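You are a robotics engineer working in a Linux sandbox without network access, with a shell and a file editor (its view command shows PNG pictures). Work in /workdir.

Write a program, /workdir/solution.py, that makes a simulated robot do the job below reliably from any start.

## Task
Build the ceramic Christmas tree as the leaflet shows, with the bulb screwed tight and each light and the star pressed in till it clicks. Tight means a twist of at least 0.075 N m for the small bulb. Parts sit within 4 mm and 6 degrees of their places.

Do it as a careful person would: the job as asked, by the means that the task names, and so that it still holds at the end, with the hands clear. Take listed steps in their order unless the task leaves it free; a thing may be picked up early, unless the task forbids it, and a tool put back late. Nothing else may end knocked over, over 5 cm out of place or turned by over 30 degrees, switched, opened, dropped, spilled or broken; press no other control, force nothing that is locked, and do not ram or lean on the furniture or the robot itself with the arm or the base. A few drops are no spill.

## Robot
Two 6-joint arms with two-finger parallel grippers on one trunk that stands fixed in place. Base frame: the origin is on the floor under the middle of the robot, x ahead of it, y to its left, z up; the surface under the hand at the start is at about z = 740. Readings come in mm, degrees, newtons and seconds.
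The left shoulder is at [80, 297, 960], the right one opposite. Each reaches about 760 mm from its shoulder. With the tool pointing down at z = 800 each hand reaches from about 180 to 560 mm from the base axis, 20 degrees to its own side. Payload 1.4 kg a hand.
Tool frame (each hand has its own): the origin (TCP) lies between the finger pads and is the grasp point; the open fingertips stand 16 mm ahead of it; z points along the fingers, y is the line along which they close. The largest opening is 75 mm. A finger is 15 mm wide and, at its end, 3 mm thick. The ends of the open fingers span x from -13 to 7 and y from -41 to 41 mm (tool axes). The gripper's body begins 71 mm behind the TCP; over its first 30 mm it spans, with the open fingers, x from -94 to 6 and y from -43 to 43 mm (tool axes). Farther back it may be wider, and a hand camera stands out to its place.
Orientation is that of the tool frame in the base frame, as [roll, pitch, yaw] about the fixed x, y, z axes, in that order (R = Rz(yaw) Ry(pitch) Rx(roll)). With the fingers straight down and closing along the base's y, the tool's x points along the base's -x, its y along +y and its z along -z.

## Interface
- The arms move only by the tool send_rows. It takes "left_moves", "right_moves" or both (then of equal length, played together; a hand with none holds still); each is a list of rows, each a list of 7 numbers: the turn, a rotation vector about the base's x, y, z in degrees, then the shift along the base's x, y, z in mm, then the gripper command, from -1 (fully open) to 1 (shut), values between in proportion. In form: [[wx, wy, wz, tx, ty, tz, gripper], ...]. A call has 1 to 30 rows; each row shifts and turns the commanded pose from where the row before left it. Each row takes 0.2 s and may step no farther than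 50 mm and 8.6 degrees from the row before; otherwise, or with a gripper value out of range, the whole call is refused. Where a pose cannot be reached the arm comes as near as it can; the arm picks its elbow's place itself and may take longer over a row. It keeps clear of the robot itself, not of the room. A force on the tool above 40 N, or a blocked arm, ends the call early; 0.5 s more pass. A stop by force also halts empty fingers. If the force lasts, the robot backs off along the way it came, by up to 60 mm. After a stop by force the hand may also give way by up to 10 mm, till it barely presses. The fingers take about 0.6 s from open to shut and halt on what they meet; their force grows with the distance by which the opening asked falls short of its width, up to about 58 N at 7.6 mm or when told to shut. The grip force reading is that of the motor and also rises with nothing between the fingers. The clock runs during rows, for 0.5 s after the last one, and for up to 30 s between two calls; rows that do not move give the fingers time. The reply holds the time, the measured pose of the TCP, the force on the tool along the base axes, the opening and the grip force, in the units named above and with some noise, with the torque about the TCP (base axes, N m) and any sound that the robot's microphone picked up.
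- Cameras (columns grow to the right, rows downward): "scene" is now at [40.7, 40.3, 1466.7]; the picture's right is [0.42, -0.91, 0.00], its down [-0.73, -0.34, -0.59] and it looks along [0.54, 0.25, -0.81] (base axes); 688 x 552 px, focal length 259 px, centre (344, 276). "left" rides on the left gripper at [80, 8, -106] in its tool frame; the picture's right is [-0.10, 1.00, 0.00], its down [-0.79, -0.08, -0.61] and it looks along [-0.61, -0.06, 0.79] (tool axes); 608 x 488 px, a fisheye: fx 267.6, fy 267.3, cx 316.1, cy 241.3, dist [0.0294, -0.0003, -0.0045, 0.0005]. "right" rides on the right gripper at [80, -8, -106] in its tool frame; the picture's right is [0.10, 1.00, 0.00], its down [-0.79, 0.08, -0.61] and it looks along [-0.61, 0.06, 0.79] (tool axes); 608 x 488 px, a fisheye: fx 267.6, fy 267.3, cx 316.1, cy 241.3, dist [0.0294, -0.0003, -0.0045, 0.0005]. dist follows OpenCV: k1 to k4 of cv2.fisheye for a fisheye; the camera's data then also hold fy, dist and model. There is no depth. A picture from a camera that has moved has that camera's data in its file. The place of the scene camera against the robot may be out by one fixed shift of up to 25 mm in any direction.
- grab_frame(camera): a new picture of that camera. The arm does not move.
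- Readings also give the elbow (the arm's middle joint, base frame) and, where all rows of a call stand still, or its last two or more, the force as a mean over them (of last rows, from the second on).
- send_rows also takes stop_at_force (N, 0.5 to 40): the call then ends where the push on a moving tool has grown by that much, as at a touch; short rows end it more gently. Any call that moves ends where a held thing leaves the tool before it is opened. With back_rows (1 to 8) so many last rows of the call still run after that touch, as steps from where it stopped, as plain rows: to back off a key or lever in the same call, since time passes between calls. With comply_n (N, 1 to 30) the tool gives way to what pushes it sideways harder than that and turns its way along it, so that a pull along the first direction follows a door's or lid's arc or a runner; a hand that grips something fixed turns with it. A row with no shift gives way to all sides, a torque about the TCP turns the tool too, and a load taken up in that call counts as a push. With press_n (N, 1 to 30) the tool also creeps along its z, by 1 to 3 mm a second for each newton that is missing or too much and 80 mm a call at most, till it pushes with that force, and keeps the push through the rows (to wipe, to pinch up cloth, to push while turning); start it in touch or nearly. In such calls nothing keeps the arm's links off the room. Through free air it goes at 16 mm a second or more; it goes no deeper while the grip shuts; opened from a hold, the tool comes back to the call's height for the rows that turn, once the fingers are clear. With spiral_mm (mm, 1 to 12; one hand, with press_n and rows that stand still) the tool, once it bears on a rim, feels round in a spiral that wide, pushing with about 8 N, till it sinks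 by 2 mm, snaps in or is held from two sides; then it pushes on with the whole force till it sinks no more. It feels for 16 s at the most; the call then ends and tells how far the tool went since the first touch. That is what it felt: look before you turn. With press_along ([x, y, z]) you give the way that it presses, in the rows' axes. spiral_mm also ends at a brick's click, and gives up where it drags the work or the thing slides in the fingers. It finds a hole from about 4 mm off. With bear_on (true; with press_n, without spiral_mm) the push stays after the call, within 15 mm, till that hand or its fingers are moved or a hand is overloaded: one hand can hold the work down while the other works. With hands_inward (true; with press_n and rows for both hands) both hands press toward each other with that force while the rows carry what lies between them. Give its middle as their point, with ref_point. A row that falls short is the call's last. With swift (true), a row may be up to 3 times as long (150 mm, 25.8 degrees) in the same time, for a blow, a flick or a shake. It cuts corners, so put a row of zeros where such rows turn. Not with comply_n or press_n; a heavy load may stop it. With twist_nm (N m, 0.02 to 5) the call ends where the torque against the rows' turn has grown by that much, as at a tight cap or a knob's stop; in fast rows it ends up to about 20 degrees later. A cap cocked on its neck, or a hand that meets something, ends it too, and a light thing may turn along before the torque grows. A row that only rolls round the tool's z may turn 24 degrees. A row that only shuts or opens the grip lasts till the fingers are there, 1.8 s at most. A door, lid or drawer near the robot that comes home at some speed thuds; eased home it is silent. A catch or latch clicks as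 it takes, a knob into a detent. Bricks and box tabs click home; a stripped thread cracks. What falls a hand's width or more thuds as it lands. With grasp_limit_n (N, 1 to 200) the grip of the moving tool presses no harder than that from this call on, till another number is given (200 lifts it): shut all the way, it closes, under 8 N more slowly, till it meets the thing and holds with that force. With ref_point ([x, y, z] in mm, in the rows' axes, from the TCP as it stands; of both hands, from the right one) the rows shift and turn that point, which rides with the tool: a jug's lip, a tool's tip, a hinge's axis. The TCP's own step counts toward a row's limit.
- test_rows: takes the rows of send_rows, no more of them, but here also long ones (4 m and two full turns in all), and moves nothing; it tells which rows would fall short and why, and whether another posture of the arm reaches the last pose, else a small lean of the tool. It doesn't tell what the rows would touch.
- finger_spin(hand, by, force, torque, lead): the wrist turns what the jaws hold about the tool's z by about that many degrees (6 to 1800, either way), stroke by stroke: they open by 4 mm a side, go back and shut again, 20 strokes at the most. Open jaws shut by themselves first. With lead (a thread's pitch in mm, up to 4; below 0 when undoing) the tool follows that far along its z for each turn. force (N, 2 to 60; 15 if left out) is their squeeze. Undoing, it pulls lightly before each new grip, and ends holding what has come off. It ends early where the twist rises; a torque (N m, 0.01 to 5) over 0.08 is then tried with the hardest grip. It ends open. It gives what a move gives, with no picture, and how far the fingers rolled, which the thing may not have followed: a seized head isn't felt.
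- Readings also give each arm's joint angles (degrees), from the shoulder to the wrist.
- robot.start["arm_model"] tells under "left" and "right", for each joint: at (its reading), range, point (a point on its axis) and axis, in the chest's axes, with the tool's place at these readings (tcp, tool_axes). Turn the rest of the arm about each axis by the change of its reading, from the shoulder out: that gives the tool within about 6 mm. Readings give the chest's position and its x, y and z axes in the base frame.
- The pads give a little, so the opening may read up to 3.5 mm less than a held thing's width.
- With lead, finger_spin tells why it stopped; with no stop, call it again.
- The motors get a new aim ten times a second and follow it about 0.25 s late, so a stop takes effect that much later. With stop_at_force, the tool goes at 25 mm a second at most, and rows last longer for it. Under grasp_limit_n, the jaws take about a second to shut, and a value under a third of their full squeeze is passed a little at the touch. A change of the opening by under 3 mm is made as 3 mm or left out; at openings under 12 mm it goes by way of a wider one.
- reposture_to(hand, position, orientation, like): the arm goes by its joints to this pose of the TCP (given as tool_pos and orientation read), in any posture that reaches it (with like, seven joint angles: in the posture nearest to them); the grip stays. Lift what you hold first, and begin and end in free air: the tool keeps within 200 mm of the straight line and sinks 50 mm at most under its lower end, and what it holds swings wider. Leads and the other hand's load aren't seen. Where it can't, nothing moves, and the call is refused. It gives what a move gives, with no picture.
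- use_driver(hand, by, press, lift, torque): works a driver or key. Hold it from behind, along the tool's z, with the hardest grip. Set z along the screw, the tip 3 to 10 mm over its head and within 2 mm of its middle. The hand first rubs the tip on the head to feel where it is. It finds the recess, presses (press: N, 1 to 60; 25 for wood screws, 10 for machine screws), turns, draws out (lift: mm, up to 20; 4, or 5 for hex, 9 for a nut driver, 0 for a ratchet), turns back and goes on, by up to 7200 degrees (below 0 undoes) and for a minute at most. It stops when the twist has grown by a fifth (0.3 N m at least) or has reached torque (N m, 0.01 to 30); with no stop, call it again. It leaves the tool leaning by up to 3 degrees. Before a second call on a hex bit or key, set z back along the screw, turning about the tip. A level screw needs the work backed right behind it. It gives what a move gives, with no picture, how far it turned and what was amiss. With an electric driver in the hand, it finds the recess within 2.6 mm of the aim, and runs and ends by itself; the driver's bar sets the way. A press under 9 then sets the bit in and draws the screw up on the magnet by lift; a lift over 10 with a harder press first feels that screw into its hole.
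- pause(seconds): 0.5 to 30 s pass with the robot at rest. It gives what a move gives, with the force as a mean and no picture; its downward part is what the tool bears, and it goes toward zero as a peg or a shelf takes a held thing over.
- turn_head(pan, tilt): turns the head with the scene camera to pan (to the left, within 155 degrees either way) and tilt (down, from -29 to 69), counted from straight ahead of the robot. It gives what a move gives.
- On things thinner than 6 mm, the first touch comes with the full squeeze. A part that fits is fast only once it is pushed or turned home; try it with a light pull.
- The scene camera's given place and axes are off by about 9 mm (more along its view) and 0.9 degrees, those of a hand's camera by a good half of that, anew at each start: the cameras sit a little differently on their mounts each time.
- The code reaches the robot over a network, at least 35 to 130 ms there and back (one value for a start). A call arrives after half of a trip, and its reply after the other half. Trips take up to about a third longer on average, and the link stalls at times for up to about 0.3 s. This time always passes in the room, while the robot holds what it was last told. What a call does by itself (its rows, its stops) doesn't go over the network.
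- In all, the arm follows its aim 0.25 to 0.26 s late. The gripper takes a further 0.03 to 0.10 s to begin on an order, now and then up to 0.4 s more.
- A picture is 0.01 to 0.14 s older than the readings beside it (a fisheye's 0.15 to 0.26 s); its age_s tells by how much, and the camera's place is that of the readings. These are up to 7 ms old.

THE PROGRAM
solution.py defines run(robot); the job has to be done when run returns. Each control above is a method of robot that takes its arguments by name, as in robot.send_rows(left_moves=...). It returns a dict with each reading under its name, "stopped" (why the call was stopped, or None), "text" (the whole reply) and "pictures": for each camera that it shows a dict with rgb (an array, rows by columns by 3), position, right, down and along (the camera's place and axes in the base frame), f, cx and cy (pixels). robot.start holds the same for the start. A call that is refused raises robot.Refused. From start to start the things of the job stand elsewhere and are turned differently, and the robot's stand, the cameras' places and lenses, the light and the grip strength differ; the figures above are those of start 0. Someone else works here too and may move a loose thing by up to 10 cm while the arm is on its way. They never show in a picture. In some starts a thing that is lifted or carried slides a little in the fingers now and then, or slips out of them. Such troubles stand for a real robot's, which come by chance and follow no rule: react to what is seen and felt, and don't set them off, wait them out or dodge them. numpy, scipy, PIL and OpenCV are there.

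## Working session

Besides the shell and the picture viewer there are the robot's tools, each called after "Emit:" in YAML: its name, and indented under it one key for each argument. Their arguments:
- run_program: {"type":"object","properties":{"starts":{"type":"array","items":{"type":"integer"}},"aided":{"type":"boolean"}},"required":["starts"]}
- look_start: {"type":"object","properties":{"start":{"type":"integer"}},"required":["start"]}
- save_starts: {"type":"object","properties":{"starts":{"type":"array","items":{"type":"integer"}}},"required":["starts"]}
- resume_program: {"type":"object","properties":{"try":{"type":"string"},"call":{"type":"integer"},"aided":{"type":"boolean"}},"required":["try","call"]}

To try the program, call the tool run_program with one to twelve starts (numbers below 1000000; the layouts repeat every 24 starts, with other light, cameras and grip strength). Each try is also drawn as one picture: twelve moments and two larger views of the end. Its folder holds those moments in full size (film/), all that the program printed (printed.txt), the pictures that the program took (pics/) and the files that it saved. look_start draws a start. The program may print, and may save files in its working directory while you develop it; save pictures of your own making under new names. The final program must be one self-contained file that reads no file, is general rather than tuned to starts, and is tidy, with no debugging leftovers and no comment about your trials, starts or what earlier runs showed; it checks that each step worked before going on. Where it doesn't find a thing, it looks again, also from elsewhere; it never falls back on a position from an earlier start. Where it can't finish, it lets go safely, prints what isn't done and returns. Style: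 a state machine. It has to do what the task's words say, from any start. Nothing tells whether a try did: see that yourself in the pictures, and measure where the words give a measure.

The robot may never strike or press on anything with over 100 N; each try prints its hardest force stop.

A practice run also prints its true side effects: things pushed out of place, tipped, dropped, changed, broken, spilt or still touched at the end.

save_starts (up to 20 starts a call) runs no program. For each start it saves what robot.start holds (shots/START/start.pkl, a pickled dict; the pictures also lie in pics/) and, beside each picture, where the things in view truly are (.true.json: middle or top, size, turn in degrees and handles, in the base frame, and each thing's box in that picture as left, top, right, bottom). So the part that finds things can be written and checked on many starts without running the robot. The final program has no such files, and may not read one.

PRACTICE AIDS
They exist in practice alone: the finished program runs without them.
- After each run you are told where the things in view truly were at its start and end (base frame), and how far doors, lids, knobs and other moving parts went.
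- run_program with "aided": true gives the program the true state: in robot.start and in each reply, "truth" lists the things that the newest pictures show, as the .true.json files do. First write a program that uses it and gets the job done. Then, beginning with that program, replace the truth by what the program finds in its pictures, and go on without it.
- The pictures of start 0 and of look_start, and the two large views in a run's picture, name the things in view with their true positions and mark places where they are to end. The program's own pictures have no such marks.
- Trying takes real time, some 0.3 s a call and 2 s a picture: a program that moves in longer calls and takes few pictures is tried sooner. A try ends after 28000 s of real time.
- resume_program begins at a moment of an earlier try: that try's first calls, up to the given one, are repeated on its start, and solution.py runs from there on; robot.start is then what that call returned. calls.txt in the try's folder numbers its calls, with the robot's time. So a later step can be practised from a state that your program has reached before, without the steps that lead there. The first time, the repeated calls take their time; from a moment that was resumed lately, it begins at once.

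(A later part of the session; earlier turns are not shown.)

```bash
cd /workdir; cat runs/038_start0/log.txt | cut -c1-200 | grep -v "jaws.*(0 N)" | head -90
```

```text
 340 == choose t 733.1 real 0
 340 == stack t 733.1 real 0
 343   again large tier True [469.2 195.5 841.3] d [ 0.4 -0.7  0.4] yaw 171.2 -0.1 [([455.0, 203.0, 811.0], -8.0, 0, [775.0, 847.0])]
 343  take middle tier [343.1 664.6 800.9] left 52 20 75
 345   again middle tier True [341.4 664.7 801.5] d [-1.7  0.1  0.6] yaw 5.9 0.1 [([317.0, 671.0, 773.0], 151.0, 0, [740.0, 806.0])]
 346   descend l at [339.3 662.  810.9] err [0.2 0.2 0.2] F [-0.1 -0.3  0.7]
 347   jaws l 0 -> 32.9 (57 N) F [-1.1 -1.7  5.1]
 348   lift l gap 32.9 F [-0.2  0.8 -4. ]
 351   descend l at [468.7 195.8 922. ] err [-0.7  0.9  0.8] F [-0.2  0.  -1.8]
 352   descend l at [468.7 195.8 904. ] err [-0.3  0.8  0.2] F [ 0.9  0.2 -2.1]
 353   drive l [0. 0. 0.] 1 at [471.1 195.7 894.5] F [ 1.6 -1.4 -1.9] [([455.0, 209.0, 866.0], 80.0, 0, [833.0, 900.0])]
 354   drive l [0. 0. 0.] 3 at [470.7 196.4 894.2] F [ 0.6 -0.9 -0.3] [([455.0, 209.0, 866.0], 80.0, 0, [833.0, 900.0])]
 355   drive l [0. 0. 0.] 0 at [470.8 196.1 894.4] F [ 0.1  0.7 -1. ] [([455.0, 209.0, 866.0], 80.0, 0, [833.0, 900.0])]
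 355   stand [469.2 195.5 832.3] high -0.3
 357 == choose t 766.0 real 61
 357 == light t 766.0 real 61
 357  take yellow light [364.2 -96.  764.2] right 124 -35 28.7
 360   again yellow light True [ 363.6 -103.1  764.2] d [-0.6 -7.1  0. ] yaw 123.0 -0.8 [([355.0, -96.0, 765.0], 35.0, 90, [759.0, 771.0])]
 362   descend r at [358.6 -95.4 775.1] err [-0.2 -1.   1.2] F [-1.1 -0.2  3.4]
 363   jaws r 0 -> 10.6 (58 N) F [-1.1  1.1  3.1]
 364   lift r gap 10.6 F [ 0.5  1.3 -1.1]
 365  take middle tier [469.2 195.5 893.3] left -47 25 69.0
 367   again middle tier True [468.4 195.3 892.6] d [-0.9 -0.2 -0.7] yaw -65.0 0.5 [([455.0, 209.0, 866.0], 80.0, 0, [833.0, 899.0])]
 369   descend l at [465.5 198.4 901.7] err [-0.2  0.1 -0.8] F [-0.3  0.7  0.2]
 370   jaws l 0 -> 32.9 (58 N) F [1.1 0.8 8.9]
 372   drive l [0. 0. 0.] 9 at [469.3 195.6 894.7] F [ 1.9 -1.4  7.8] [([454.0, 210.0, 866.0], 91.0, 0, [833.0, 899.0])]
 373   drive l [0. 0. 0.] 20 at [467.8 197.  892.3] F [-0.3 -1.4 20.2] [([454.0, 210.0, 866.0], 91.0, 0, [833.0, 899.0])]
 376   offset miss [  1.3  -4.4 -12.8] mouth [429.6 141.4 855.9]  w [ 4.2 -2.5  1. ] 0.94 | d [ 3.7 -0.1  1.6] 1.00 | y [-0.7 -0.4 -3.9] 0.86 | y [-0.1 -0.6  0.9] 0.67
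 377   descend r at [422.5 132.  890.4] err [ 0.9  0.3 -0.4] F [-0.4 -0.5  0.7]
 379   offset miss [-0.4  0.3 -4. ] mouth [429.8 141.3 855.9]  w [ 0.1 -0.1  0.1] 0.95 | d [ 0.2  0.7 -0.8] 1.00 | y [-0.1  0.2  0.6] 0.83 | y [ 0.3 -0.7  1.1] 0.59
 380   descend r at [422.4 131.3 890. ] err [-0.1  0.9 -0.1] F [0.4 0.  1. ]
 382   offset miss [ 0.5  0.1 -4.4] mouth [429.8 141.3 855.9]  w [ 0. -0.  0.] 0.95 | d [-0.2  0.4 -0.6] 1.00 | y [ 0.6 -0.3  0.4] 0.73 | y [ 0.1 -0.8  1.1] 0.61
 383   drive r [  0.    0.2 -10.4] 3 at [429.5 140.2 849.4] F [-1.1  0.2  3.7] [([415.0, 149.0, 872.0], -157.0, 3, [852.0, 893.0])]
 384   depth 5.6 ['w [0.  0.2 1.1] 0.89']
 385    TEXT heard: snap
 385   drive r [  0.2   0.4 -14.4] 16 at [426.4 136.8 837.1] F [ 0.9  2.2 14.6] [([415.0, 149.0, 866.0], -157.0, 3, [845.0, 886.0])]
 386   drive r [  0.2   0.4 -14.4] 0 at [429.7 141.2 844.5] F [-2.2 -2.7  5.6] [([415.0, 149.0, 866.0], -157.0, 3, [845.0, 886.0])]
 389   drive l [0. 0. 0.] 0 at [470.7 195.3 895.7] F [-1.2  0.  -2.3] [([454.0, 210.0, 866.0], 91.0, 0, [833.0, 899.0])]
 391 == choose t 816.9 real 229
 391 == light t 816.9 real 229
 391  take yellow light [365.8  -6.  764.2] right 134 -35 28.7
 394   again yellow light True [367.4 -14.6 764.2] d [ 1.6 -8.6  0. ] yaw 134.6 0.8 [([357.0, -7.0, 765.0], -134.0, 90, [758.0, 772.0])]
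 396   descend r at [361.   -8.1 775.1] err [-0.2 -0.4  0.9] F [-1.6 -0.5  3.2]
 397   jaws r 0 -> 10.6 (58 N) F [-1.4 -1.5  2.5]
 398   lift r gap 10.6 F [-0.5  0.  -0.7]
 400  take middle tier [468.4 195.3 892.6] left 32 25 69.0
 404   again middle tier True [468.5 197.1 892.1] d [ 0.1  1.7 -0.6] yaw -54.1 3.7 [([454.0, 210.0, 866.0], 91.0, 0, [833.0, 899.0])]
 405   descend l at [464.9 194.8 901.2] err [-0.1 -0.1  0.1] F [-0.2 -0.7  1. ]
 406   jaws l 0 -> 32.4 (57 N) F [-3.9 -2.5 11.4]
 408   drive l [0. 0. 0.] 9 at [461.6 204.1 893.7] F [ 1.  -0.2 10.2] [([463.0, 205.0, 866.0], 18.0, 0, [833.0, 899.0])]
 409   drive l [0. 0. 0.] 20 at [460.5 206.2 892.3] F [-0.3 -1.1 17.5] [([463.0, 205.0, 866.0], 18.0, 0, [833.0, 899.0])]
 412   offset miss [  0.8  -2.4 -14.4] mouth [431.1 142.3 856.3]  w [ 3.3 -1.4  2. ] 0.97 | d [ 4.1 -0.5  2.4] 1.00 | y [-1.  -0.1 -3.5] 0.96 | y [-0.7 -1.3  1.6] 0.63
 413   descend r at [424.7 133.6 891.3] err [0.7 0.7 0.5] F [-0.5  0.1  1.5]
 415   offset miss [-0.  -0.7 -5.4] mouth [432.4 141.4 856. ]  w [ 1.3 -0.9 -0.3] 0.97 | d [1.  0.3 0.1] 1.00 | y [ 0.8 -0.3  0.7] 0.86 | y [-1.  -0.8  0.6] 0.65
 416   descend r at [425.3 133.1 890.4] err [-0.5  0.1 -0.1] F [0.7 0.6 0.3]
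 418   offset miss [ 1.3 -0.5 -3.6] mouth [432.4 141.5 856.3]  w [-0.   0.1  0.3] 0.97 | d [-0.1  0.3 -0.4] 1.00 | y [-0.   0.1  0.1] 0.82 | y [-0.8 -1.2  1.2] 0.60
 419   drive r [ 1.   0.5 -9.6] 3 at [432.8 141.  848.9] F [-1.9 -0.9  5. ] [([418.0, 149.0, 872.0], -159.0, 3, [852.0, 892.0])]
 420   depth 4.3 ['w [-0.9  0.4 -1.2] 0.98']
 421    TEXT heard: snap
 421   drive r [  1.2   0.7 -13.6] 16 at [428.7 136.3 834.8] F [ 1.8  2.9 15.1] [([418.0, 149.0, 866.0], -159.0, 3, [845.0, 886.0])]
 422   drive r [  1.2   0.7 -13.6] 0 at [432.9 142.2 844.6] F [-1.8 -2.   2.9] [([418.0, 149.0, 866.0], -159.0, 3, [845.0, 886.0])]
 425   drive l [0. 0. 0.] 0 at [462.5 204.8 894.7] F [-1.8  0.4 -2.1] [([463.0, 205.0, 866.0], 18.0, 0, [833.0, 899.0])]
 427 == choose t 885.7 real 445
 427 == stack t 885.7 real 445
 432   again middle tier True [472.1 195.2 893.3] d [ 3.7 -1.8  1.2] yaw -127.1 0.2 [([463.0, 205.0, 866.0], 18.0, 0, [833.0, 899.0])]
 432  take small tier [620.3 636.3 810.4] left 31 50 75
 434   again small tier True [617.8 634.8 811.9] d [-2.5 -1.6  1.4] yaw 33.2 -0.6 [([595.0, 642.0, 781.0], -55.0, 0, [740.0, 822.0])]
 435   descend l at [611.2 630.8 818.3] err [0.1 0.3 0.4] F [ 0.1 -0.2 -0.7]
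 436   jaws l 0 -> 18.7 (58 N) F [-1.1  0.   1.6]
 437   lift l gap 18.7 F [ 0.2  0.4 -3. ]
 440   descend l at [466.3 197.6 981.5] err [0.3 1.  0.2] F [ 0.1  0.6 -0.5]
 441   descend l at [466.3 197.6 963.5] err [0.5 0.9 0.5] F [ 0.  -0.8 -0.5]
 442   drive l [0. 0. 0.] 1 at [472.5 197.3 956.3] F [ 2.3 -0.6 -1.3] [([455.0, 204.0, 927.0], -104.0, 1, [884.0, 969.0])]
 443   drive l [0. 0. 0.] 3 at [472.3 198.2 955.5] F [ 1.2 -1.4  3.9] [([455.0, 205.0, 927.0], -104.0, 1, [884.0, 969.0])]
 444   drive l [0. 0. 0.] 0 at [472.6 198.  956.7] F [-1.4  0.  -1.5] [([455.0, 205.0, 927.0], -103.0, 2, [884.0, 970.0])]
 444   stand [472.1 195.2 884.3] high -0.5
 446 == choose t 927.2 real 529
 446 == light t 927.2 real 529
 446  take blue light [454.1 -97.6 764.2] right 117 -25 28.7
 450   again blue light True [ 455.7 -107.2  764.2] d [ 1.6 -9.6  0. ] yaw 116.7 -0.5 [([447.0, -99.0, 765.0], -152.0, 90, [757.0, 773.0])]
 452   descend r at [ 452.7 -101.1  775.6] err [-0.1  0.8  0.9] F [-1.1 -0.3  2.8]
 453   jaws r 0 -> 10.6 (58 N) F [-1.4 -0.9  1.7]
 454   lift r gap 10.6 F [-0.3 -0.2 -0.1]
 455  take small tier [472.1 195.2 957.3] left -17 25 51.0
 457   again small tier True [470.6 196.5 953.7] d [-1.5  1.2 -3.6] yaw -14.3 2.6 [([455.0, 205.0, 926.0], -103.0, 0, [885.0, 967.0])]
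 459   descend l at [466.6 197.7 962.8] err [ 0.   0.7 -0.7] F [-0.3 -0.9  0.2]
 460   jaws l 0 -> 21.1 (58 N) F [ 0.5 -0.2  4.2]
!!!! light: the small tier is not well in the fingers
 460 == recover t 957.4 real 581
 460 Traceback (most recent call last):
```

```bash
cd /workdir/dev; ls; ls src ex; wc -l src/*.py
```

```text
aims.py
build.sh
cal015.pkl
cal6.py
calib1.py
calib2.py
calib3.py
calib4.py
calib5.py
cam.py
d.sh
drawlib.py
ex
exlib.py
kin.py
lib.py
mont.py
resume.py
src
sub.py
t.py
t1.py
t_ba.py
t_ba0.py
t_cal.py
t_clear.py
t_find.py
t_p.py
t_p2.py
tail.py
truecam.py
vis.py
x.sh
xhead.py
xlib.py
ex:
d1.py
e1.py
e10.py
e11.py
e12.py
e13.py
e14.py
e15.py
e16.py
e17.py
e2.py
e3.py
e4.py
e5.py
e6.py
e7.py
e8.py
e9.py
skip.py

src:
10_geometry.py
20_arm.py
25_view.py
27_outline.py
28_things.py
30_rig.py
40_calibrate.py
50_find.py
55_plan.py
58_hands.py
60_builder.py
   76 src/10_geometry.py
  182 src/20_arm.py
   94 src/25_view.py
  104 src/27_outline.py
  206 src/28_things.py
  242 src/30_rig.py
  164 src/40_calibrate.py
  287 src/50_find.py
  158 src/55_plan.py
  174 src/58_hands.py
  269 src/60_builder.py
 1956 total
```

```bash
cd /workdir/dev; cat src/10_geometry.py src/20_arm.py src/25_view.py
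```

```text
import collections
import copy
import heapq
import itertools

import cv2
import numpy as np
from scipy.spatial.distance import cdist
from scipy.spatial.transform import Rotation

# ---------------------------------------------------------------- geometry

UP = np.array([0.0, 0.0, 1.0])
TABLE = 740.0


def turn(vector):
    """Rotation matrix of a rotation vector in degrees."""
    return cv2.Rodrigues(np.radians(np.asarray(vector, float)))[0]


def turn_of(matrix):
    """Rotation vector, in degrees, of a rotation matrix."""
    return Rotation.from_matrix(matrix).as_rotvec(degrees=True)


def unit(v):
    v = np.asarray(v, float)
    return v / np.linalg.norm(v, axis=-1, keepdims=True)


def cross(a, b):
    return np.array([a[1] * b[2] - a[2] * b[1], a[2] * b[0] - a[0] * b[2], a[0] * b[1] - a[1] * b[0]])


def heading(degrees):
    return np.array([np.cos(np.radians(degrees)), np.sin(np.radians(degrees)), 0.0])


def bearing(v):
    return float(np.degrees(np.arctan2(v[1], v[0])))


def apart(a, b):
    """Distance between two places as seen from above."""
    return float(np.hypot(a[0] - b[0], a[1] - b[1]))


def wrap(angle, period=360.0):
    return (angle + period / 2) % period - period / 2


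def either_way(*sizes):
    return [0] + [sign * size for size in sizes for sign in (1, -1)]


def frame_along(axis):
    """Some rotation whose z is the given axis."""
    axis = unit(axis)
    x = unit(cross(np.eye(3)[np.argmin(np.abs(axis))], axis))
    return np.array([x, cross(axis, x), axis]).T


def attitude(yaw, pitch=0.0, roll=0.0):
    """Tool rotation: fingers down, leaned toward the heading yaw by pitch, the camera trailing."""
    return turn([0, 0, yaw]) @ turn([0, -pitch, 0]) @ turn([roll, 0, 0]) @ np.diag([-1.0, 1.0, -1.0])


def least_squares(residual, x, step, rounds=5):
    """Gauss-Newton with forward differences of the given steps."""
    x = np.array(x, float)
    for _ in range(rounds):
        r = residual(x)
        jac = np.array([residual(x + e) - r for e in np.diag(step)]).T
        x = x - step * np.linalg.lstsq(jac, r, rcond=None)[0]
    return x, residual(x)


# ---------------------------------------------------------------- arms

JOINTS = [0, 1, 3, 4, 5, 6]
DEAD_BAND = np.array([0.05, 0.2, 0.15, 0.45, 0.45, 0.45])  # degrees by which friction holds each joint back
PLAY = np.array([0.07, 0.0, 0.0, 0.03, 0.09, 0.08])  # degrees of backlash behind each motor
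STIFFNESS = np.array([6.5, 6.5, 6.5, 0.21, 0.18, 0.18])  # N m a degree between aim and motor
SAG = np.array([0.0, 0.045, 0.0, 0.42, 1.1, 0.0])  # degrees a N m between motor and link, under the arm's weight
YIELD = np.array([0.02, 0.02, 0.02, 0.85, 1.5, 0.0])  # the same under a load on the tool
# Calibration: joint offsets, camera shift and turn on its mount, shift and lean of the arm's foot.
SPREAD = np.array([2.5, 2.5, 2.5, 2.5, 2.5, 2.5, 6, 6, 6, 1.5, 1.5, 1.5, 10, 10, 5, 1, 1])
PAD = np.array([0.0, 0.0, 10.0])


def balls(*chains):
    """Balls as rows of x, y, z and radius, from chains given by their first ball, last ball and count."""
    return np.concatenate([np.linspace(first, last, count) for first, last, count in chains])


FINGER = balls(((5, 1.5, 15, 1.5), (-5, 1.5, 15, 1.5), 3),
               ((5, 1, 7, 1), (5, 1, -70, 1), 9), ((5, 4, 7, 1), (5, 21, -65, 1), 9),
               ((-11, 1, 8, 1), (-92, 1, -68, 1), 13), ((-11, 3.5, 8, 1), (-92, 12, -68, 1), 13),
               ((-8, 6, -15, 5), (-30, 10, -60, 10), 4), ((-45, 7, -50, 7), (-65, 7, -65, 7), 2))
HAND = balls(((-10, -38, -85, 14), (-10, 38, -85, 14), 5), ((-78, -38, -85, 14), (-78, 38, -85, 14), 5),
             ((-44, 0, -105, 42), (-44, 0, -240, 48), 5), ((-10, 0, -115, 6), (65, 0, -113, 10), 7))


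class Arm:
    """Kinematics of one arm, both as its motors read it and as it truly stands."""

    def __init__(self, name, start):
        self.name, self.side = name, 1 if name == "left" else -1
        model, chest = start["arm_model"][name], np.array(start["chest position"], float)
        self.home = np.array(model["at"], float)[JOINTS]
        self.limits = np.array(model["range"], float)[JOINTS]
        self.points = np.array(model["point"], float)[JOINTS] + chest
        self.axes = unit(np.array(model["axis"], float)[JOINTS])
        self.tcp = np.array(model["tcp"], float) + chest
        self.tool = Rotation.from_matrix(np.array(model["tool_axes"]).T).as_matrix()
        self.foot = self.points[0]
        self.calibration, self.gains = np.zeros(17), None
        self.q, self.drift, self.grip = self.home.copy(), np.zeros(6), -1.0
        self.lag, self.push = {1: DEAD_BAND.copy(), -1: -DEAD_BAND}, None
        self.read(start)
        self.aim = self.q.copy()
        self.let_go()
        position, rotation = self.forward(self.q)
        picture = start["pictures"][name]
        self.lens_at = rotation.T @ (np.array(picture["position"]) - position)
        self.lens_axes = rotation.T @ picture_axes(picture)

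    def chain(self, q):
        rotation, shift, points, axes = np.eye(3), np.zeros(3), [], []
        for point, axis, angle in zip(self.points, self.axes, q - self.home):
            points.append(rotation @ point + shift)
            axes.append(rotation @ axis)
            step = turn(axis * angle)
            shift = shift + rotation @ (point - step @ point)
            rotation = rotation @ step
        return rotation @ self.tcp + shift, rotation @ self.tool, np.array(points), np.array(axes)

    def forward(self, q):
        return self.chain(q)[:2]

    def inverse(self, position, rotation, q):
        """Joint angles near q for a pose as read, and what is left of the error."""
        q, weight, left = np.array(q, float), np.array([1, 1, 1, 4, 4, 4.0]), []
        for _ in range(30):
            at, facing, points, axes = self.chain(q)
            miss = cv2.Rodrigues(rotation @ facing.T)[0][:, 0]
            error = np.r_[position - at, np.degrees(miss)] * weight
            left.append(np.linalg.norm(error))
            if left[-1] < 0.01 or (len(left) > 8 and left[-1] > 0.9 * left[-4]):
                break
            jac = np.vstack([np.radians(np.cross(axes, at - points).T), axes.T]) * weight[:, None]
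            step = np.linalg.solve(jac.T @ jac + 0.01 * np.eye(6), jac.T @ error)
            q = np.clip(q + step * min(1, 25 / np.abs(step).max()), *self.limits.T)
        return q, left[-1]

    def read(self, reply):
        """Take new readings, and from their change the side on which each joint's play lies."""
        self.force = np.array(reply[self.name + "_ft_force"], float)
        self.gap = float(reply[self.name + "_finger_gap"])
        rotation = Rotation.from_euler("xyz", reply[self.name + "_orientation"], degrees=True).as_matrix()
        rough = np.array(reply[self.name + "_joint angles"], float)[JOINTS]
        q = self.inverse(np.array(reply[self.name + "_tool_pos"], float), rotation, rough)[0]
        self.drift = np.clip(self.drift + np.where(np.abs(q - self.q) > 0.08, q - self.q, 0) / 0.12, -1, 1)
        self.q = q

    def torques(self, q, force, point=PAD):
        """What each joint has to give for a point of the tool to exert a force."""
        at, facing, points, axes = self.chain(q)
        return np.cross(axes, at + facing @ point - points) @ force / 1000

    def effort(self):
        """What each joint gives toward a push."""
        return (self.aim - self.q) * STIFFNESS * bool(self.push)

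    def bend(self, q, drift):
        """How far the links lie from the motors under their weight and that of the load, and by their play."""
        at, facing, points, axes = self.chain(q)
        centres = np.vstack([(points[1:5] + points[2:6]) / 2, at + facing @ [-38, 0, -105], at + facing @ PAD])
        weights = np.array([11.8, 8.8, 4.4, 3.9, 6.9, self.weight]) / 1000
        torque = np.zeros(6)
        for i in (1, 3, 4):
            torque[i] = axes[i] @ cross(UP, weights[i - 1:] @ (centres[i - 1:] - points[i]))
        return SAG * torque - PLAY * drift

    def true_pose(self, bent, calibration):
        position, rotation = self.forward(bent + calibration[:6])
        lean = turn([calibration[15], calibration[16], 0])
        return self.foot + lean @ (position - self.foot) + calibration[12:15], lean @ rotation

    def pose(self, q=None):
        """True pose of the tool, now or at the given motor angles."""
        drift = self.drift if q is None else 0.0
        q = self.q if q is None else q
        return self.true_pose(q + self.bend(q, drift), self.calibration)

    def where(self, point):
        """True place of a point of the tool."""
        position, rotation = self.pose()
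        return position + rotation @ point

    def mount(self, calibration=None):
        """True place and axes of the camera in the tool frame."""
        c = self.calibration if calibration is None else calibration
        return self.lens_at + c[6:9], turn(c[9:12]) @ self.lens_axes

    def solve(self, position, rotation, seed=None, spare=1.0):
        """Motor angles for a true pose, or None where it lies out of reach."""
        c = self.calibration
        lean = turn([c[15], c[16], 0]).T
        position = self.foot + lean @ (np.asarray(position, float) - c[12:15] - self.foot)
        bent, error = self.inverse(position, lean @ rotation, self.home if seed is None else seed)
        q = bent - c[:6]
        if error > 0.3 or np.any(q < self.limits[:, 0] + spare) or np.any(q > self.limits[:, 1] - spare):
            return None
        return q - self.bend(q, 0.0)

    def hand(self, position, rotation, gap):
        """Balls that cover the hand at a pose."""
        finger = FINGER + [0, gap / 2, 0, 0]
        return placed(np.vstack([finger, finger * [1, -1, 1, 1], HAND, [*self.lens_at, 14]]), position, rotation)

    def body(self, q, gap=None):
        """Balls that cover the forearm, the hand and its load."""
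        points = self.chain(q)[2] + self.calibration[12:15]
        forearm = balls(((*points[2], 50), (*points[3], 45), 6))
        pose = self.pose(q)
        return np.vstack([self.hand(*pose, self.gap if gap is None else gap), forearm, placed(self.bulk, *pose)])

    def berth(self):
        """Balls that the other arm keeps out of: the robot wants more room round wrist and forearm."""
        body = self.body(self.q)
        body[body[:, 3] > 44, 3] += 35
        return body

    def take_up(self, thing, hold):
        """Note that the hand holds a thing, and how that lies in it: the fingers have drawn it to their middle."""
        position, rotation = self.pose()
        self.held, self.hold, self.held_axes = thing, hold, rotation.T @ thing.axes
        self.held_at = rotation.T @ (thing.foot - position) - [0, rotation[:, 1] @ (thing.middle - position), 0]
        self.bulk = placed(thing.bulk(), self.held_at, self.held_axes)

    def holding_upright(self, foot, yaw):
        """Pose of the tool, at a heading, with which what it holds stands upright on a place."""
        down = -self.held_axes[:, 2]
        rotation = attitude(yaw, np.degrees(np.arctan2(down[0], down[2])))
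        return foot - rotation @ self.held_at, rotation

    def let_go(self):
        self.held, self.weight, self.bulk = None, 0.0, np.zeros((0, 4))


def placed(rows, position, rotation):
    return np.c_[rows[:, :3] @ rotation.T + position, rows[:, 3]]


def picture_axes(picture):
    return Rotation.from_matrix(np.array([picture["right"], picture["down"], picture["along"]]).T).as_matrix()


# ---------------------------------------------------------------- pictures

class View:
    """One picture of a hand's fisheye camera, with the pose it was taken from."""

    def __init__(self, picture, arm):
        self.arm, self.rgb = arm, np.asarray(picture["rgb"], np.float32)
        self.focal = np.array([picture["f"], picture["fy"]], float)
        self.centre = np.array([picture["cx"], picture["cy"]], float)
        self.dist = np.array(picture["dist"], float)
        q = arm.inverse(arm.forward(arm.q)[0], picture_axes(picture) @ arm.lens_axes.T, arm.q)[0]
        self.bent = q + arm.bend(q, arm.drift) - YIELD * arm.effort()
        self.place()
        if arm.gains is None:
            arm.gains = white_balance(self)
        self.rgb = self.rgb * arm.gains

    def place(self, calibration=None):
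        """Work out where tool and camera truly stood."""
        calibration = self.arm.calibration if calibration is None else calibration
        self.tool_at, self.tool_axes = self.arm.true_pose(self.bent, calibration)
        at, axes = self.arm.mount(calibration)
        self.at, self.axes = self.tool_at + self.tool_axes @ at, self.tool_axes @ axes

    def stretch(self, angle):
        k, square = self.dist, angle * angle
        return 1 + square * (k[0] + square * (k[1] + square * (k[2] + square * k[3])))

    def project(self, points):
        local = (np.asarray(points, float) - self.at) @ self.axes
        radius = np.hypot(local[..., 0], local[..., 1])
        angle = np.minimum(np.arctan2(radius, local[..., 2]), 1.6)
        scale = angle * self.stretch(angle) / np.maximum(radius, 1e-9)
        return local[..., :2] * scale[..., None] * self.focal + self.centre

    def rays(self, pixels):
        flat = (np.asarray(pixels, float) - self.centre) / self.focal
        radius = np.linalg.norm(flat, axis=-1)
        angle = radius
        for _ in range(5):
            angle = radius / self.stretch(angle)
        scale = np.sin(angle) / np.maximum(radius, 1e-9)
        return np.concatenate([flat * scale[..., None], np.cos(angle)[..., None]], -1) @ self.axes.T

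    def on_level(self, pixels, z):
        rays = self.rays(pixels)
        return self.at + rays * ((z - self.at[2]) / np.minimum(rays[..., 2], -1e-3))[..., None]

    def sample(self, points):
        """Colours seen at an array (rows by columns) of points."""
        pixels = self.project(points).astype(np.float32)
        return cv2.remap(self.rgb, pixels[..., 0], pixels[..., 1], cv2.INTER_LINEAR)

    def plan(self, middle, reach, step):
        """The level through middle as seen from above, and the point under each of its pixels."""
        span = np.arange(-reach, reach + step / 2, step)
        points = np.stack([*np.meshgrid(span, span, indexing="ij"), np.zeros((len(span),) * 2)], -1) + middle
        return self.sample(points), points


def white_balance(view):
    """Gains that make the table a neutral grey."""
    patch = view.plan(np.array([480.0, 130.0, TABLE]), 180, 5)[0].reshape(-1, 3)
    level = patch.mean(1)
    grey = patch[(level > 90) & (level < 245) & (np.ptp(patch, axis=1) < 0.3 * level)]
    white = np.median(grey, 0) if len(grey) > 100 else np.ones(3)
    return (white.mean() / white).astype(np.float32)


def disc(radius, step, inner=0.0, sector=None):
    """Averaging kernel over a disc, a ring or a sixth of a ring."""
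    half = int(np.ceil(radius / step))
    x, y = np.mgrid[-half:half + 1, -half:half + 1] * step
    r = np.hypot(x, y)
    weight = np.clip((radius - r) / step + 0.5, 0, 1) * np.clip((r - inner) / step + 0.5 + (inner == 0), 0, 1)
    if sector is not None:
        weight = weight * (np.abs(wrap(np.degrees(np.arctan2(y, x)) - 60 * sector)) <= 30)
    return (weight / weight.sum()).astype(np.float32)


def peaks(score, points, least, apart):
    """Places of a map's local maxima, to a fraction of a pixel, strongest first."""
    top = (score >= cv2.dilate(score, np.ones((apart, apart), np.uint8))) & (score > least)
    top[:1], top[-1:], top[:, :1], top[:, -1:] = False, False, False, False
    found = []
    for i, j in sorted(zip(*np.nonzero(top)), key=lambda ij: -score[ij]):
        place = points[i, j].copy()
        for a, b in ((1, 0), (0, 1)):
            low, mid, high = score[i - a, j - b], score[i, j], score[i + a, j + b]
            place += (points[i + a, j + b] - points[i, j]) * 0.5 * (high - low) / max(2 * mid - low - high, 1e-6)
        found.append(place)
    return np.array(found).reshape(-1, 3)
```

```bash
cd /workdir/dev; cat src/27_outline.py src/28_things.py
```

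```text
# ---------------------------------------------------------------- outlines

def lathe(*profiles):
    """A round shape as convex pieces, each from a list of (distance along z, radius)."""
    angles = np.arange(32) * np.pi / 16
    return [np.array([(r * np.cos(a), r * np.sin(a), s) for s, r in profile for a in angles]) for profile in profiles]


def star_point(angle):
    """One of the star's five points as a convex piece. The star's plane is that of x and z."""
    corners = [(0, 0), (angle - 36, 9.2), (angle, 20.5), (angle + 36, 9.2)]
    return np.array([(r * heading(a)[1], y, 36 + r * heading(a)[0]) for a, r in corners for y in (-3.5, 3.5)])


PEG = [(0, 2.0), (0.7, 2.45), (12, 2.45)]
LIGHT_BODY = [(11.5, 5.6), (14, 5.85), (23, 5.85), (26, 5.45), (29, 4.85), (32, 4.15), (35, 3.05), (38, 1.7), (40, 0.5)]
BULB_CAP = [(0, 4.6), (1, 5.5), (11, 5.5)]
BULB_GLASS = [(11, 7.0), (16, 9.2), (22, 10.7), (28, 11), (34, 10.4), (40, 8.6), (46, 6), (50, 3.8), (51, 2)]
STAR_NECK = [(11.5, 5.3), (28, 3.4)]
SOCKET = lathe([(-12.6, 7.3), (0, 7.3)])
SOCKET_HOLE = lathe([(-0.6, 2.9)])


def tint(rgb, colour):
    """How much of a colour each pixel holds."""
    red, green, blue = np.moveaxis(rgb, -1, 0)
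    if colour == "red":
        return np.maximum(red - 1.45 * np.maximum(green, blue), 0)
    if colour == "yellow":
        return np.maximum(np.minimum(red, green) - blue - 0.9 * np.abs(red - green), 0)
    if colour == "gold":
        return np.maximum(np.minimum(red, green) - blue, 0)
    if colour == "blue":
        return np.maximum(blue - np.maximum(red, green), 0)
    if colour == "green":
        return np.maximum(green - np.maximum(red, blue), 0)
    if colour == "cream":
        return np.minimum(blue + 3 * (red - blue), 3 * blue - red)
    return rgb.min(-1) * (1 if colour == "white" else -1)


def outline(view, shape, origin, axes=np.eye(3)):
    """Points on the outline of a shape in a picture, and the outward direction at each of them."""
    pieces = []
    for piece in shape:
        points = origin + piece @ axes.T
        hull = points[cv2.convexHull(view.project(points).astype(np.float32), returnPoints=False)[:, 0]]
        pieces.append((hull, view.project(hull)))
    samples, normals = [], []
    for hull, pixels in pieces:
        sides = np.roll(pixels, -1, 0) - pixels
        lengths = np.hypot(*sides.T) + 1e-9
        ends = np.cumsum(lengths)
        along = np.linspace(0, ends[-1], int(np.clip(ends[-1] / 1.5, 12, 90)), endpoint=False)
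        k = np.searchsorted(ends, along)
        points = hull[k] + (np.roll(hull, -1, 0) - hull)[k] * (1 - (ends[k] - along) / lengths[k])[:, None]
        free = [all(cv2.pointPolygonTest(other.astype(np.float32), tuple(map(float, pixel)), True) < -0.3
                    for _, other in pieces if other is not pixels) for pixel in view.project(points)]
        samples.append(points[free])
        normals.append((sides[k, ::-1] * [1, -1] / lengths[k, None])[free])
    return np.concatenate(samples), np.concatenate(normals)


def fit_edges(view, colour, points, normals, moves, rounds=4):
    """Shift an outline onto the edges of a colour by a blend of moves, each given at its full size.

    Returns the share of each move, the mean strength of the edges and the part of the outline that has one.
    """
    pixels = view.project(points)
    flows = [(view.project(points + move) - view.project(points - move)) / 2 for move in moves]
    flows = np.array([*flows, normals])
    spans = np.linalg.norm(flows, axis=2).max(1)
    size = np.array(view.rgb.shape[1::-1])
    low = np.clip(pixels.min(0) - 1.5 * spans.sum() - 8, 0, size - 8).astype(int)
    high = np.clip(pixels.max(0) + 1.5 * spans.sum() + 8, low + 8, size).astype(int)
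    image = tint(view.rgb[low[1]:high[1], low[0]:high[0]], colour)
    best, size = np.zeros(len(flows)), np.ones(len(flows))
    for _ in range(rounds):
        counts = np.clip(np.ceil(size * spans / 1.3), 2, (12, 12, 5)[len(moves) - 1]).astype(int)
        counts[-1] = 1
        smooth = cv2.GaussianBlur(image, (0, 0), np.clip(0.7 * (size * spans / counts).max(), 0.7, 3))
        axes = [np.linspace(-s, s, 2 * n + 1) for s, n in zip(size, counts)]
        grid = best + np.stack(np.meshgrid(*axes), -1).reshape(-1, len(flows))
        at = (pixels - low + np.tensordot(grid, flows, 1)).astype(np.float32)
        slope = -sum(cv2.remap(cv2.Scharr(smooth, -1, 1 - k, k, scale=1 / 32), at[..., 0], at[..., 1],
                               cv2.INTER_CUBIC) * normals[:, k] for k in range(2))
        score = (slope / np.sqrt(np.abs(slope) + 3)).mean(1)
        best, size, edges = grid[score.argmax()], 0.8 * size / np.maximum(counts, 2), slope[score.argmax()]
    return best[:-1], score.max(), (edges > 2.0).mean()


def sight(view, colour, shape, origin, reach, axes=np.eye(3)):
    """Find a shape within reach of origin, across the line of sight. Returns its place and the edges' part."""
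    across = frame_along(origin - view.at)[:, :2].T * reach
    shares, _, part = fit_edges(view, colour, *outline(view, shape, origin, axes), across)
    return origin + shares @ across, part


def crossing(first, a, second, b):
    """Where the bearings of two sighted places cross, at the height that the first view gives."""
    u, v = a - first.at, b - second.at
    return first.at + u * np.linalg.solve(np.array([u[:2], -v[:2]]).T, (second.at - first.at)[:2])[0]


# ---------------------------------------------------------------- things

BOARD_TOP = 758.4
BOARD_HOLES = np.array([(40.0 * i, -34.0 * j, 0.0) for i in range(3) for j in range(6 - i)])
BOARD_MIDDLE, BOARD_HALF = np.array([55.0, -84.0, 0.0]), np.array([85.0, 105.0])
STAR_HOLE = np.array([120.0, -34.0, 0.0])
PEG_LENGTH, MOUTH = 11.5, 23.2
COLOURS = ("red", "yellow", "blue")
NAMES = {"bulb": "bulb", "star": "star", **{colour: colour + " light" for colour in COLOURS}}


def on_board(board, points):
    """Points given from the board's first hole, in the base frame. A board is x, y and its turn."""
    return np.asarray(points, float) @ turn([0, 0, board[2]]).T + [board[0], board[1], BOARD_TOP]


def level_at(board, place, inset=0.0):
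    """Height of what a thing lies on at a place: the board or the table."""
    local = (place - on_board(board, BOARD_MIDDLE)) @ turn([0, 0, board[2]])
    return BOARD_TOP if np.all(np.abs(local[:2]) < BOARD_HALF - inset) else TABLE


class Piece:
    """A light, the bulb or the star: the end of its peg or cap, and its axes, z toward its tip."""

    def __init__(self, kind, foot, axes):
        self.kind, self.foot, self.axes = kind, np.array(foot, float), axes
        self.view, self.score, self.part, self.quality = None, 0.0, 0.0, 0.0
        self.shape, self.end, self.length, self.radius, self.waist, self.droop = FORMS.get(kind, FORMS["light"])
        self.colour, self.end_colour = {"bulb": ("cream", "gold"), "star": ("yellow",) * 2}.get(kind, (kind,) * 2)
        self.name, self.weight = NAMES[kind], 0.0

    @classmethod
    def laid(cls, kind, middle, yaw, level):
        """A piece that lies on a level with its tip toward yaw."""
        piece = cls(kind, middle, np.eye(3))
        piece.axes = turn([0, 0, yaw]) @ turn([0, 90 + piece.droop, 0])
        piece.foot = np.r_[middle[:2], level + piece.radius] - piece.waist * piece.axes[:, 2]
        return piece

    @classmethod
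    def stood(cls, kind, mouth, yaw=0.0):
        """A piece that stands in a hole, which hides its peg."""
        piece = cls(kind, mouth - PEG_LENGTH * UP, turn([0, 0, yaw]))
        piece.shape = piece.shape[1:] if kind in COLOURS else piece.shape
        return piece

    @property
    def middle(self):
        return self.foot + self.waist * self.axes[:, 2]

    @property
    def lying(self):
        return bool(self.axes[2, 2] < 0.5)

    @property
    def yaw(self):
        return bearing(self.axes[:, 2 if self.lying else 0])

    def grasp(self, yaw, pitch, slide=0.0):
        """Pose of the tool that takes it, slide mm toward its tip. Where it lies, the fingers go down to its level."""
        rotation, middle = attitude(yaw, pitch), self.middle + slide * self.axes[:, 2]
        if not self.lying:
            return middle - rotation @ ([0, 0, 10] if self.kind == "star" else [0.5, 0, 14]), rotation
        position = middle - rotation @ [np.clip(pitch / 5, 0, 6), 0, 16]
        position[2] = self.middle[2] - self.radius - (FINGER[:, :3] @ rotation[2] - FINGER[:, 3]).min()
        return position, rotation

    def bulk(self):
        """Balls that cover it, in its own axes."""
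        if self.kind == "star":
            return balls(((0, 0, 3, 3), (0, 0, 52, 5), 7), ((-16, 0, 41, 5), (16, 0, 41, 5), 5),
                         ((-10, 0, 23, 5), (10, 0, 23, 5), 2))
        return balls(((0, 0, 2, self.radius / 2), (0, 0, self.waist - 5, self.radius), 4),
                     ((0, 0, self.waist, self.radius), (0, 0, self.length - 3, self.radius / 2), 5))


# Shape, shape of the lower end, length, radius, where the fingers take it, and how far its tip hangs when it lies.
FORMS = {"light": (lathe(PEG, LIGHT_BODY), lathe(PEG, [*LIGHT_BODY[:2], (17, 5.85)]), 40.0, 5.85, 19.5, 0.0),
         "bulb": (lathe(BULB_GLASS), lathe(BULB_CAP), 51.0, 11.0, 26.0, 4.0),
         "star": (lathe(STAR_NECK) + [star_point(72 * k) for k in range(5)], lathe(PEG, STAR_NECK),
                  56.5, 3.5, 37.0, 0.0)}


class Tier:
    """The base or a tier of the tree: the middle of its foot and its axes, x toward its first socket."""

    def __init__(self, name, colour, count, ring, height, collar, shoulder, seat, weight):
        self.kind, self.name, self.colour, self.count, self.ring = "tier", name, colour, count, ring
        self.height, self.collar, self.shoulder, self.seat, self.weight = height, collar, shoulder, seat, weight
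        self.foot, self.axes, self.stacked, self.filled, self.radius = None, np.eye(3), False, [], collar

    @property
    def yaw(self):
        return bearing(self.axes[:, 0])

    @property
    def level(self):
        return self.seat if self.stacked else TABLE

    @property
    def middle(self):
        """Where the fingers take it."""
        return self.foot + UP * (self.height - (5 if self.collar > 10 else 9))

    def grasp(self, yaw, pitch, slide=0.0):
        rotation = attitude(yaw, pitch)
        return self.middle + slide * UP - rotation @ PAD, rotation

    def at(self, place, sockets=1):
        """A copy that stands in the tree at a place with all its lights; with more sockets it covers any turn."""
        ghost = copy.copy(self)
        ghost.foot, ghost.count = np.r_[place[:2], self.seat], self.count * sockets
        ghost.filled = range(ghost.count)
        return ghost

    def mouths(self):
        """Mouths of the sockets, in its own axes."""
        return np.array([self.ring * heading(360 * k / self.count) + MOUTH * UP for k in range(self.count)])

    def fittings(self):
        """Balls that cover the sockets and the lights in them, in its own axes."""
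        rows = [[*(mouth + rise * UP), radius] for k, mouth in enumerate(self.mouths())
                for rise, radius in [(-6, 9)] + [(4, 6), (12, 6), (19, 5), (25, 3.5)] * (k in self.filled)]
        return np.array(rows).reshape(-1, 4)

    def bulk(self):
        rim = [[*((self.ring - 18) * heading(a) + 12 * UP), 12] for a in range(0, 360, 20)]
        return np.vstack([rim, [0, 0, 15, 15], self.fittings()])

    def distance(self, points):
        """About how far points lie from its body and collar."""
        r, z = np.hypot(*(points - self.foot)[:, :2].T), points[:, 2] - self.foot[2]
        wide, narrow, low, high = self.ring - 6, self.shoulder, 24, self.height - (13 if self.collar > 10 else 22)
        slope = ((r - wide) * (high - low) + (z - low) * (wide - narrow)) / np.hypot(high - low, wide - narrow)
        body = np.maximum(np.maximum(r - wide, z - high), slope)
        return np.maximum(np.minimum(body, np.maximum(r - self.collar, z - self.height)), -z)


class Scene:
    """What is known to stand on the table."""

    def __init__(self):
        self.board, self.leaflet, self.extent, self.pieces = None, None, None, []
        self.base = Tier("base", None, 0, 78.0, 47.0, 27.0, 52.0, TABLE, 10.0)
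        self.tiers = [Tier("large tier", "red", 6, 89.0, 72.0, 25.0, 39.0, 775.0, 4.3),
                      Tier("middle tier", "yellow", 5, 67.0, 66.0, 17.0, 31.0, 833.0, 2.5),
                      Tier("small tier", "blue", 4, 46.5, 82.0, 8.0, 14.0, 885.0, 1.5)]
        self.fitted = []

    def loose(self, *kinds):
        return [piece for piece in self.pieces if piece.kind in kinds]

    def obstacles(self, *without):
        things = [t for t in [self.base, *self.tiers, *self.pieces, *self.fitted]
                  if t.foot is not None and t not in without]
        boxes = [TRUNK] + [self.leaflet] * (self.leaflet is not None)
        if self.extent is None:
            return Obstacles(things, boxes + [UNSEEN])
        return Obstacles(things, boxes + [(on_board(self.board, BOARD_MIDDLE), self.board[2], BOARD_HALF)])

    def places(self):
        """Level places to lay a piece on: on the board first, then on the table among where things were seen."""
        places = list(on_board(self.board, [(x, y, 0) for x in (10, 55, 100) for y in (-150, -105, -60, -20)]))
        table = [np.array([x, y, TABLE]) for x in range(270, 600, 45) for y in range(-330, 400, 45)]
        table = [place for place in table if level_at(self.board, place, -35) == TABLE
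                 and cv2.pointPolygonTest(self.extent, tuple(place[:2]), False) > 0]
        return places + sorted(table, key=lambda place: apart(place, places[1]))


# Boxes that stand on the floor: the middle of the top, the turn and half the sides.
TRUNK = (np.array([0.0, 0.0, 925.0]), 0.0, np.array([135.0, 350.0]))
UNSEEN = (np.array([500.0, 200.0, 825.0]), 0.0, np.array([400.0, 700.0]))


class Obstacles:
    """Things to keep clear of."""

    def __init__(self, things, boxes, extra=np.zeros((0, 4))):
        self.things, self.boxes, self.extra = things, boxes, extra
        self.tiers = [t for t in things if isinstance(t, Tier)]
        self.balls = np.vstack([extra] + [placed(t.fittings() if t in self.tiers else t.bulk(), t.foot, t.axes)
                                          for t in things])

    def plus(self, extra=np.zeros((0, 4)), things=()):
        return Obstacles([*self.things, *things], self.boxes, np.vstack([self.extra, extra]))

    def room(self, body):
        """The least distance between the given balls and anything else."""
        points = body[:, :3]
        distance = points[:, 2] - TABLE
        for top, yaw, half in self.boxes:
            local = (points - top) @ turn([0, 0, yaw])
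            beyond = np.c_[np.abs(local[:, :2]) - half, local[:, 2]]
            outside = np.linalg.norm(np.maximum(beyond, 0), axis=1)
            distance = np.minimum(distance, outside + np.minimum(beyond.max(1), 0))
        for tier in self.tiers:
            distance = np.minimum(distance, tier.distance(points))
        return min((distance - body[:, 3]).min(), between(body, self.balls))


def between(first, second):
    """The least distance between two sets of balls."""
    return (cdist(first[:, :3], second[:, :3]) - first[:, 3:] - second[:, 3]).min(initial=1000.0)
```

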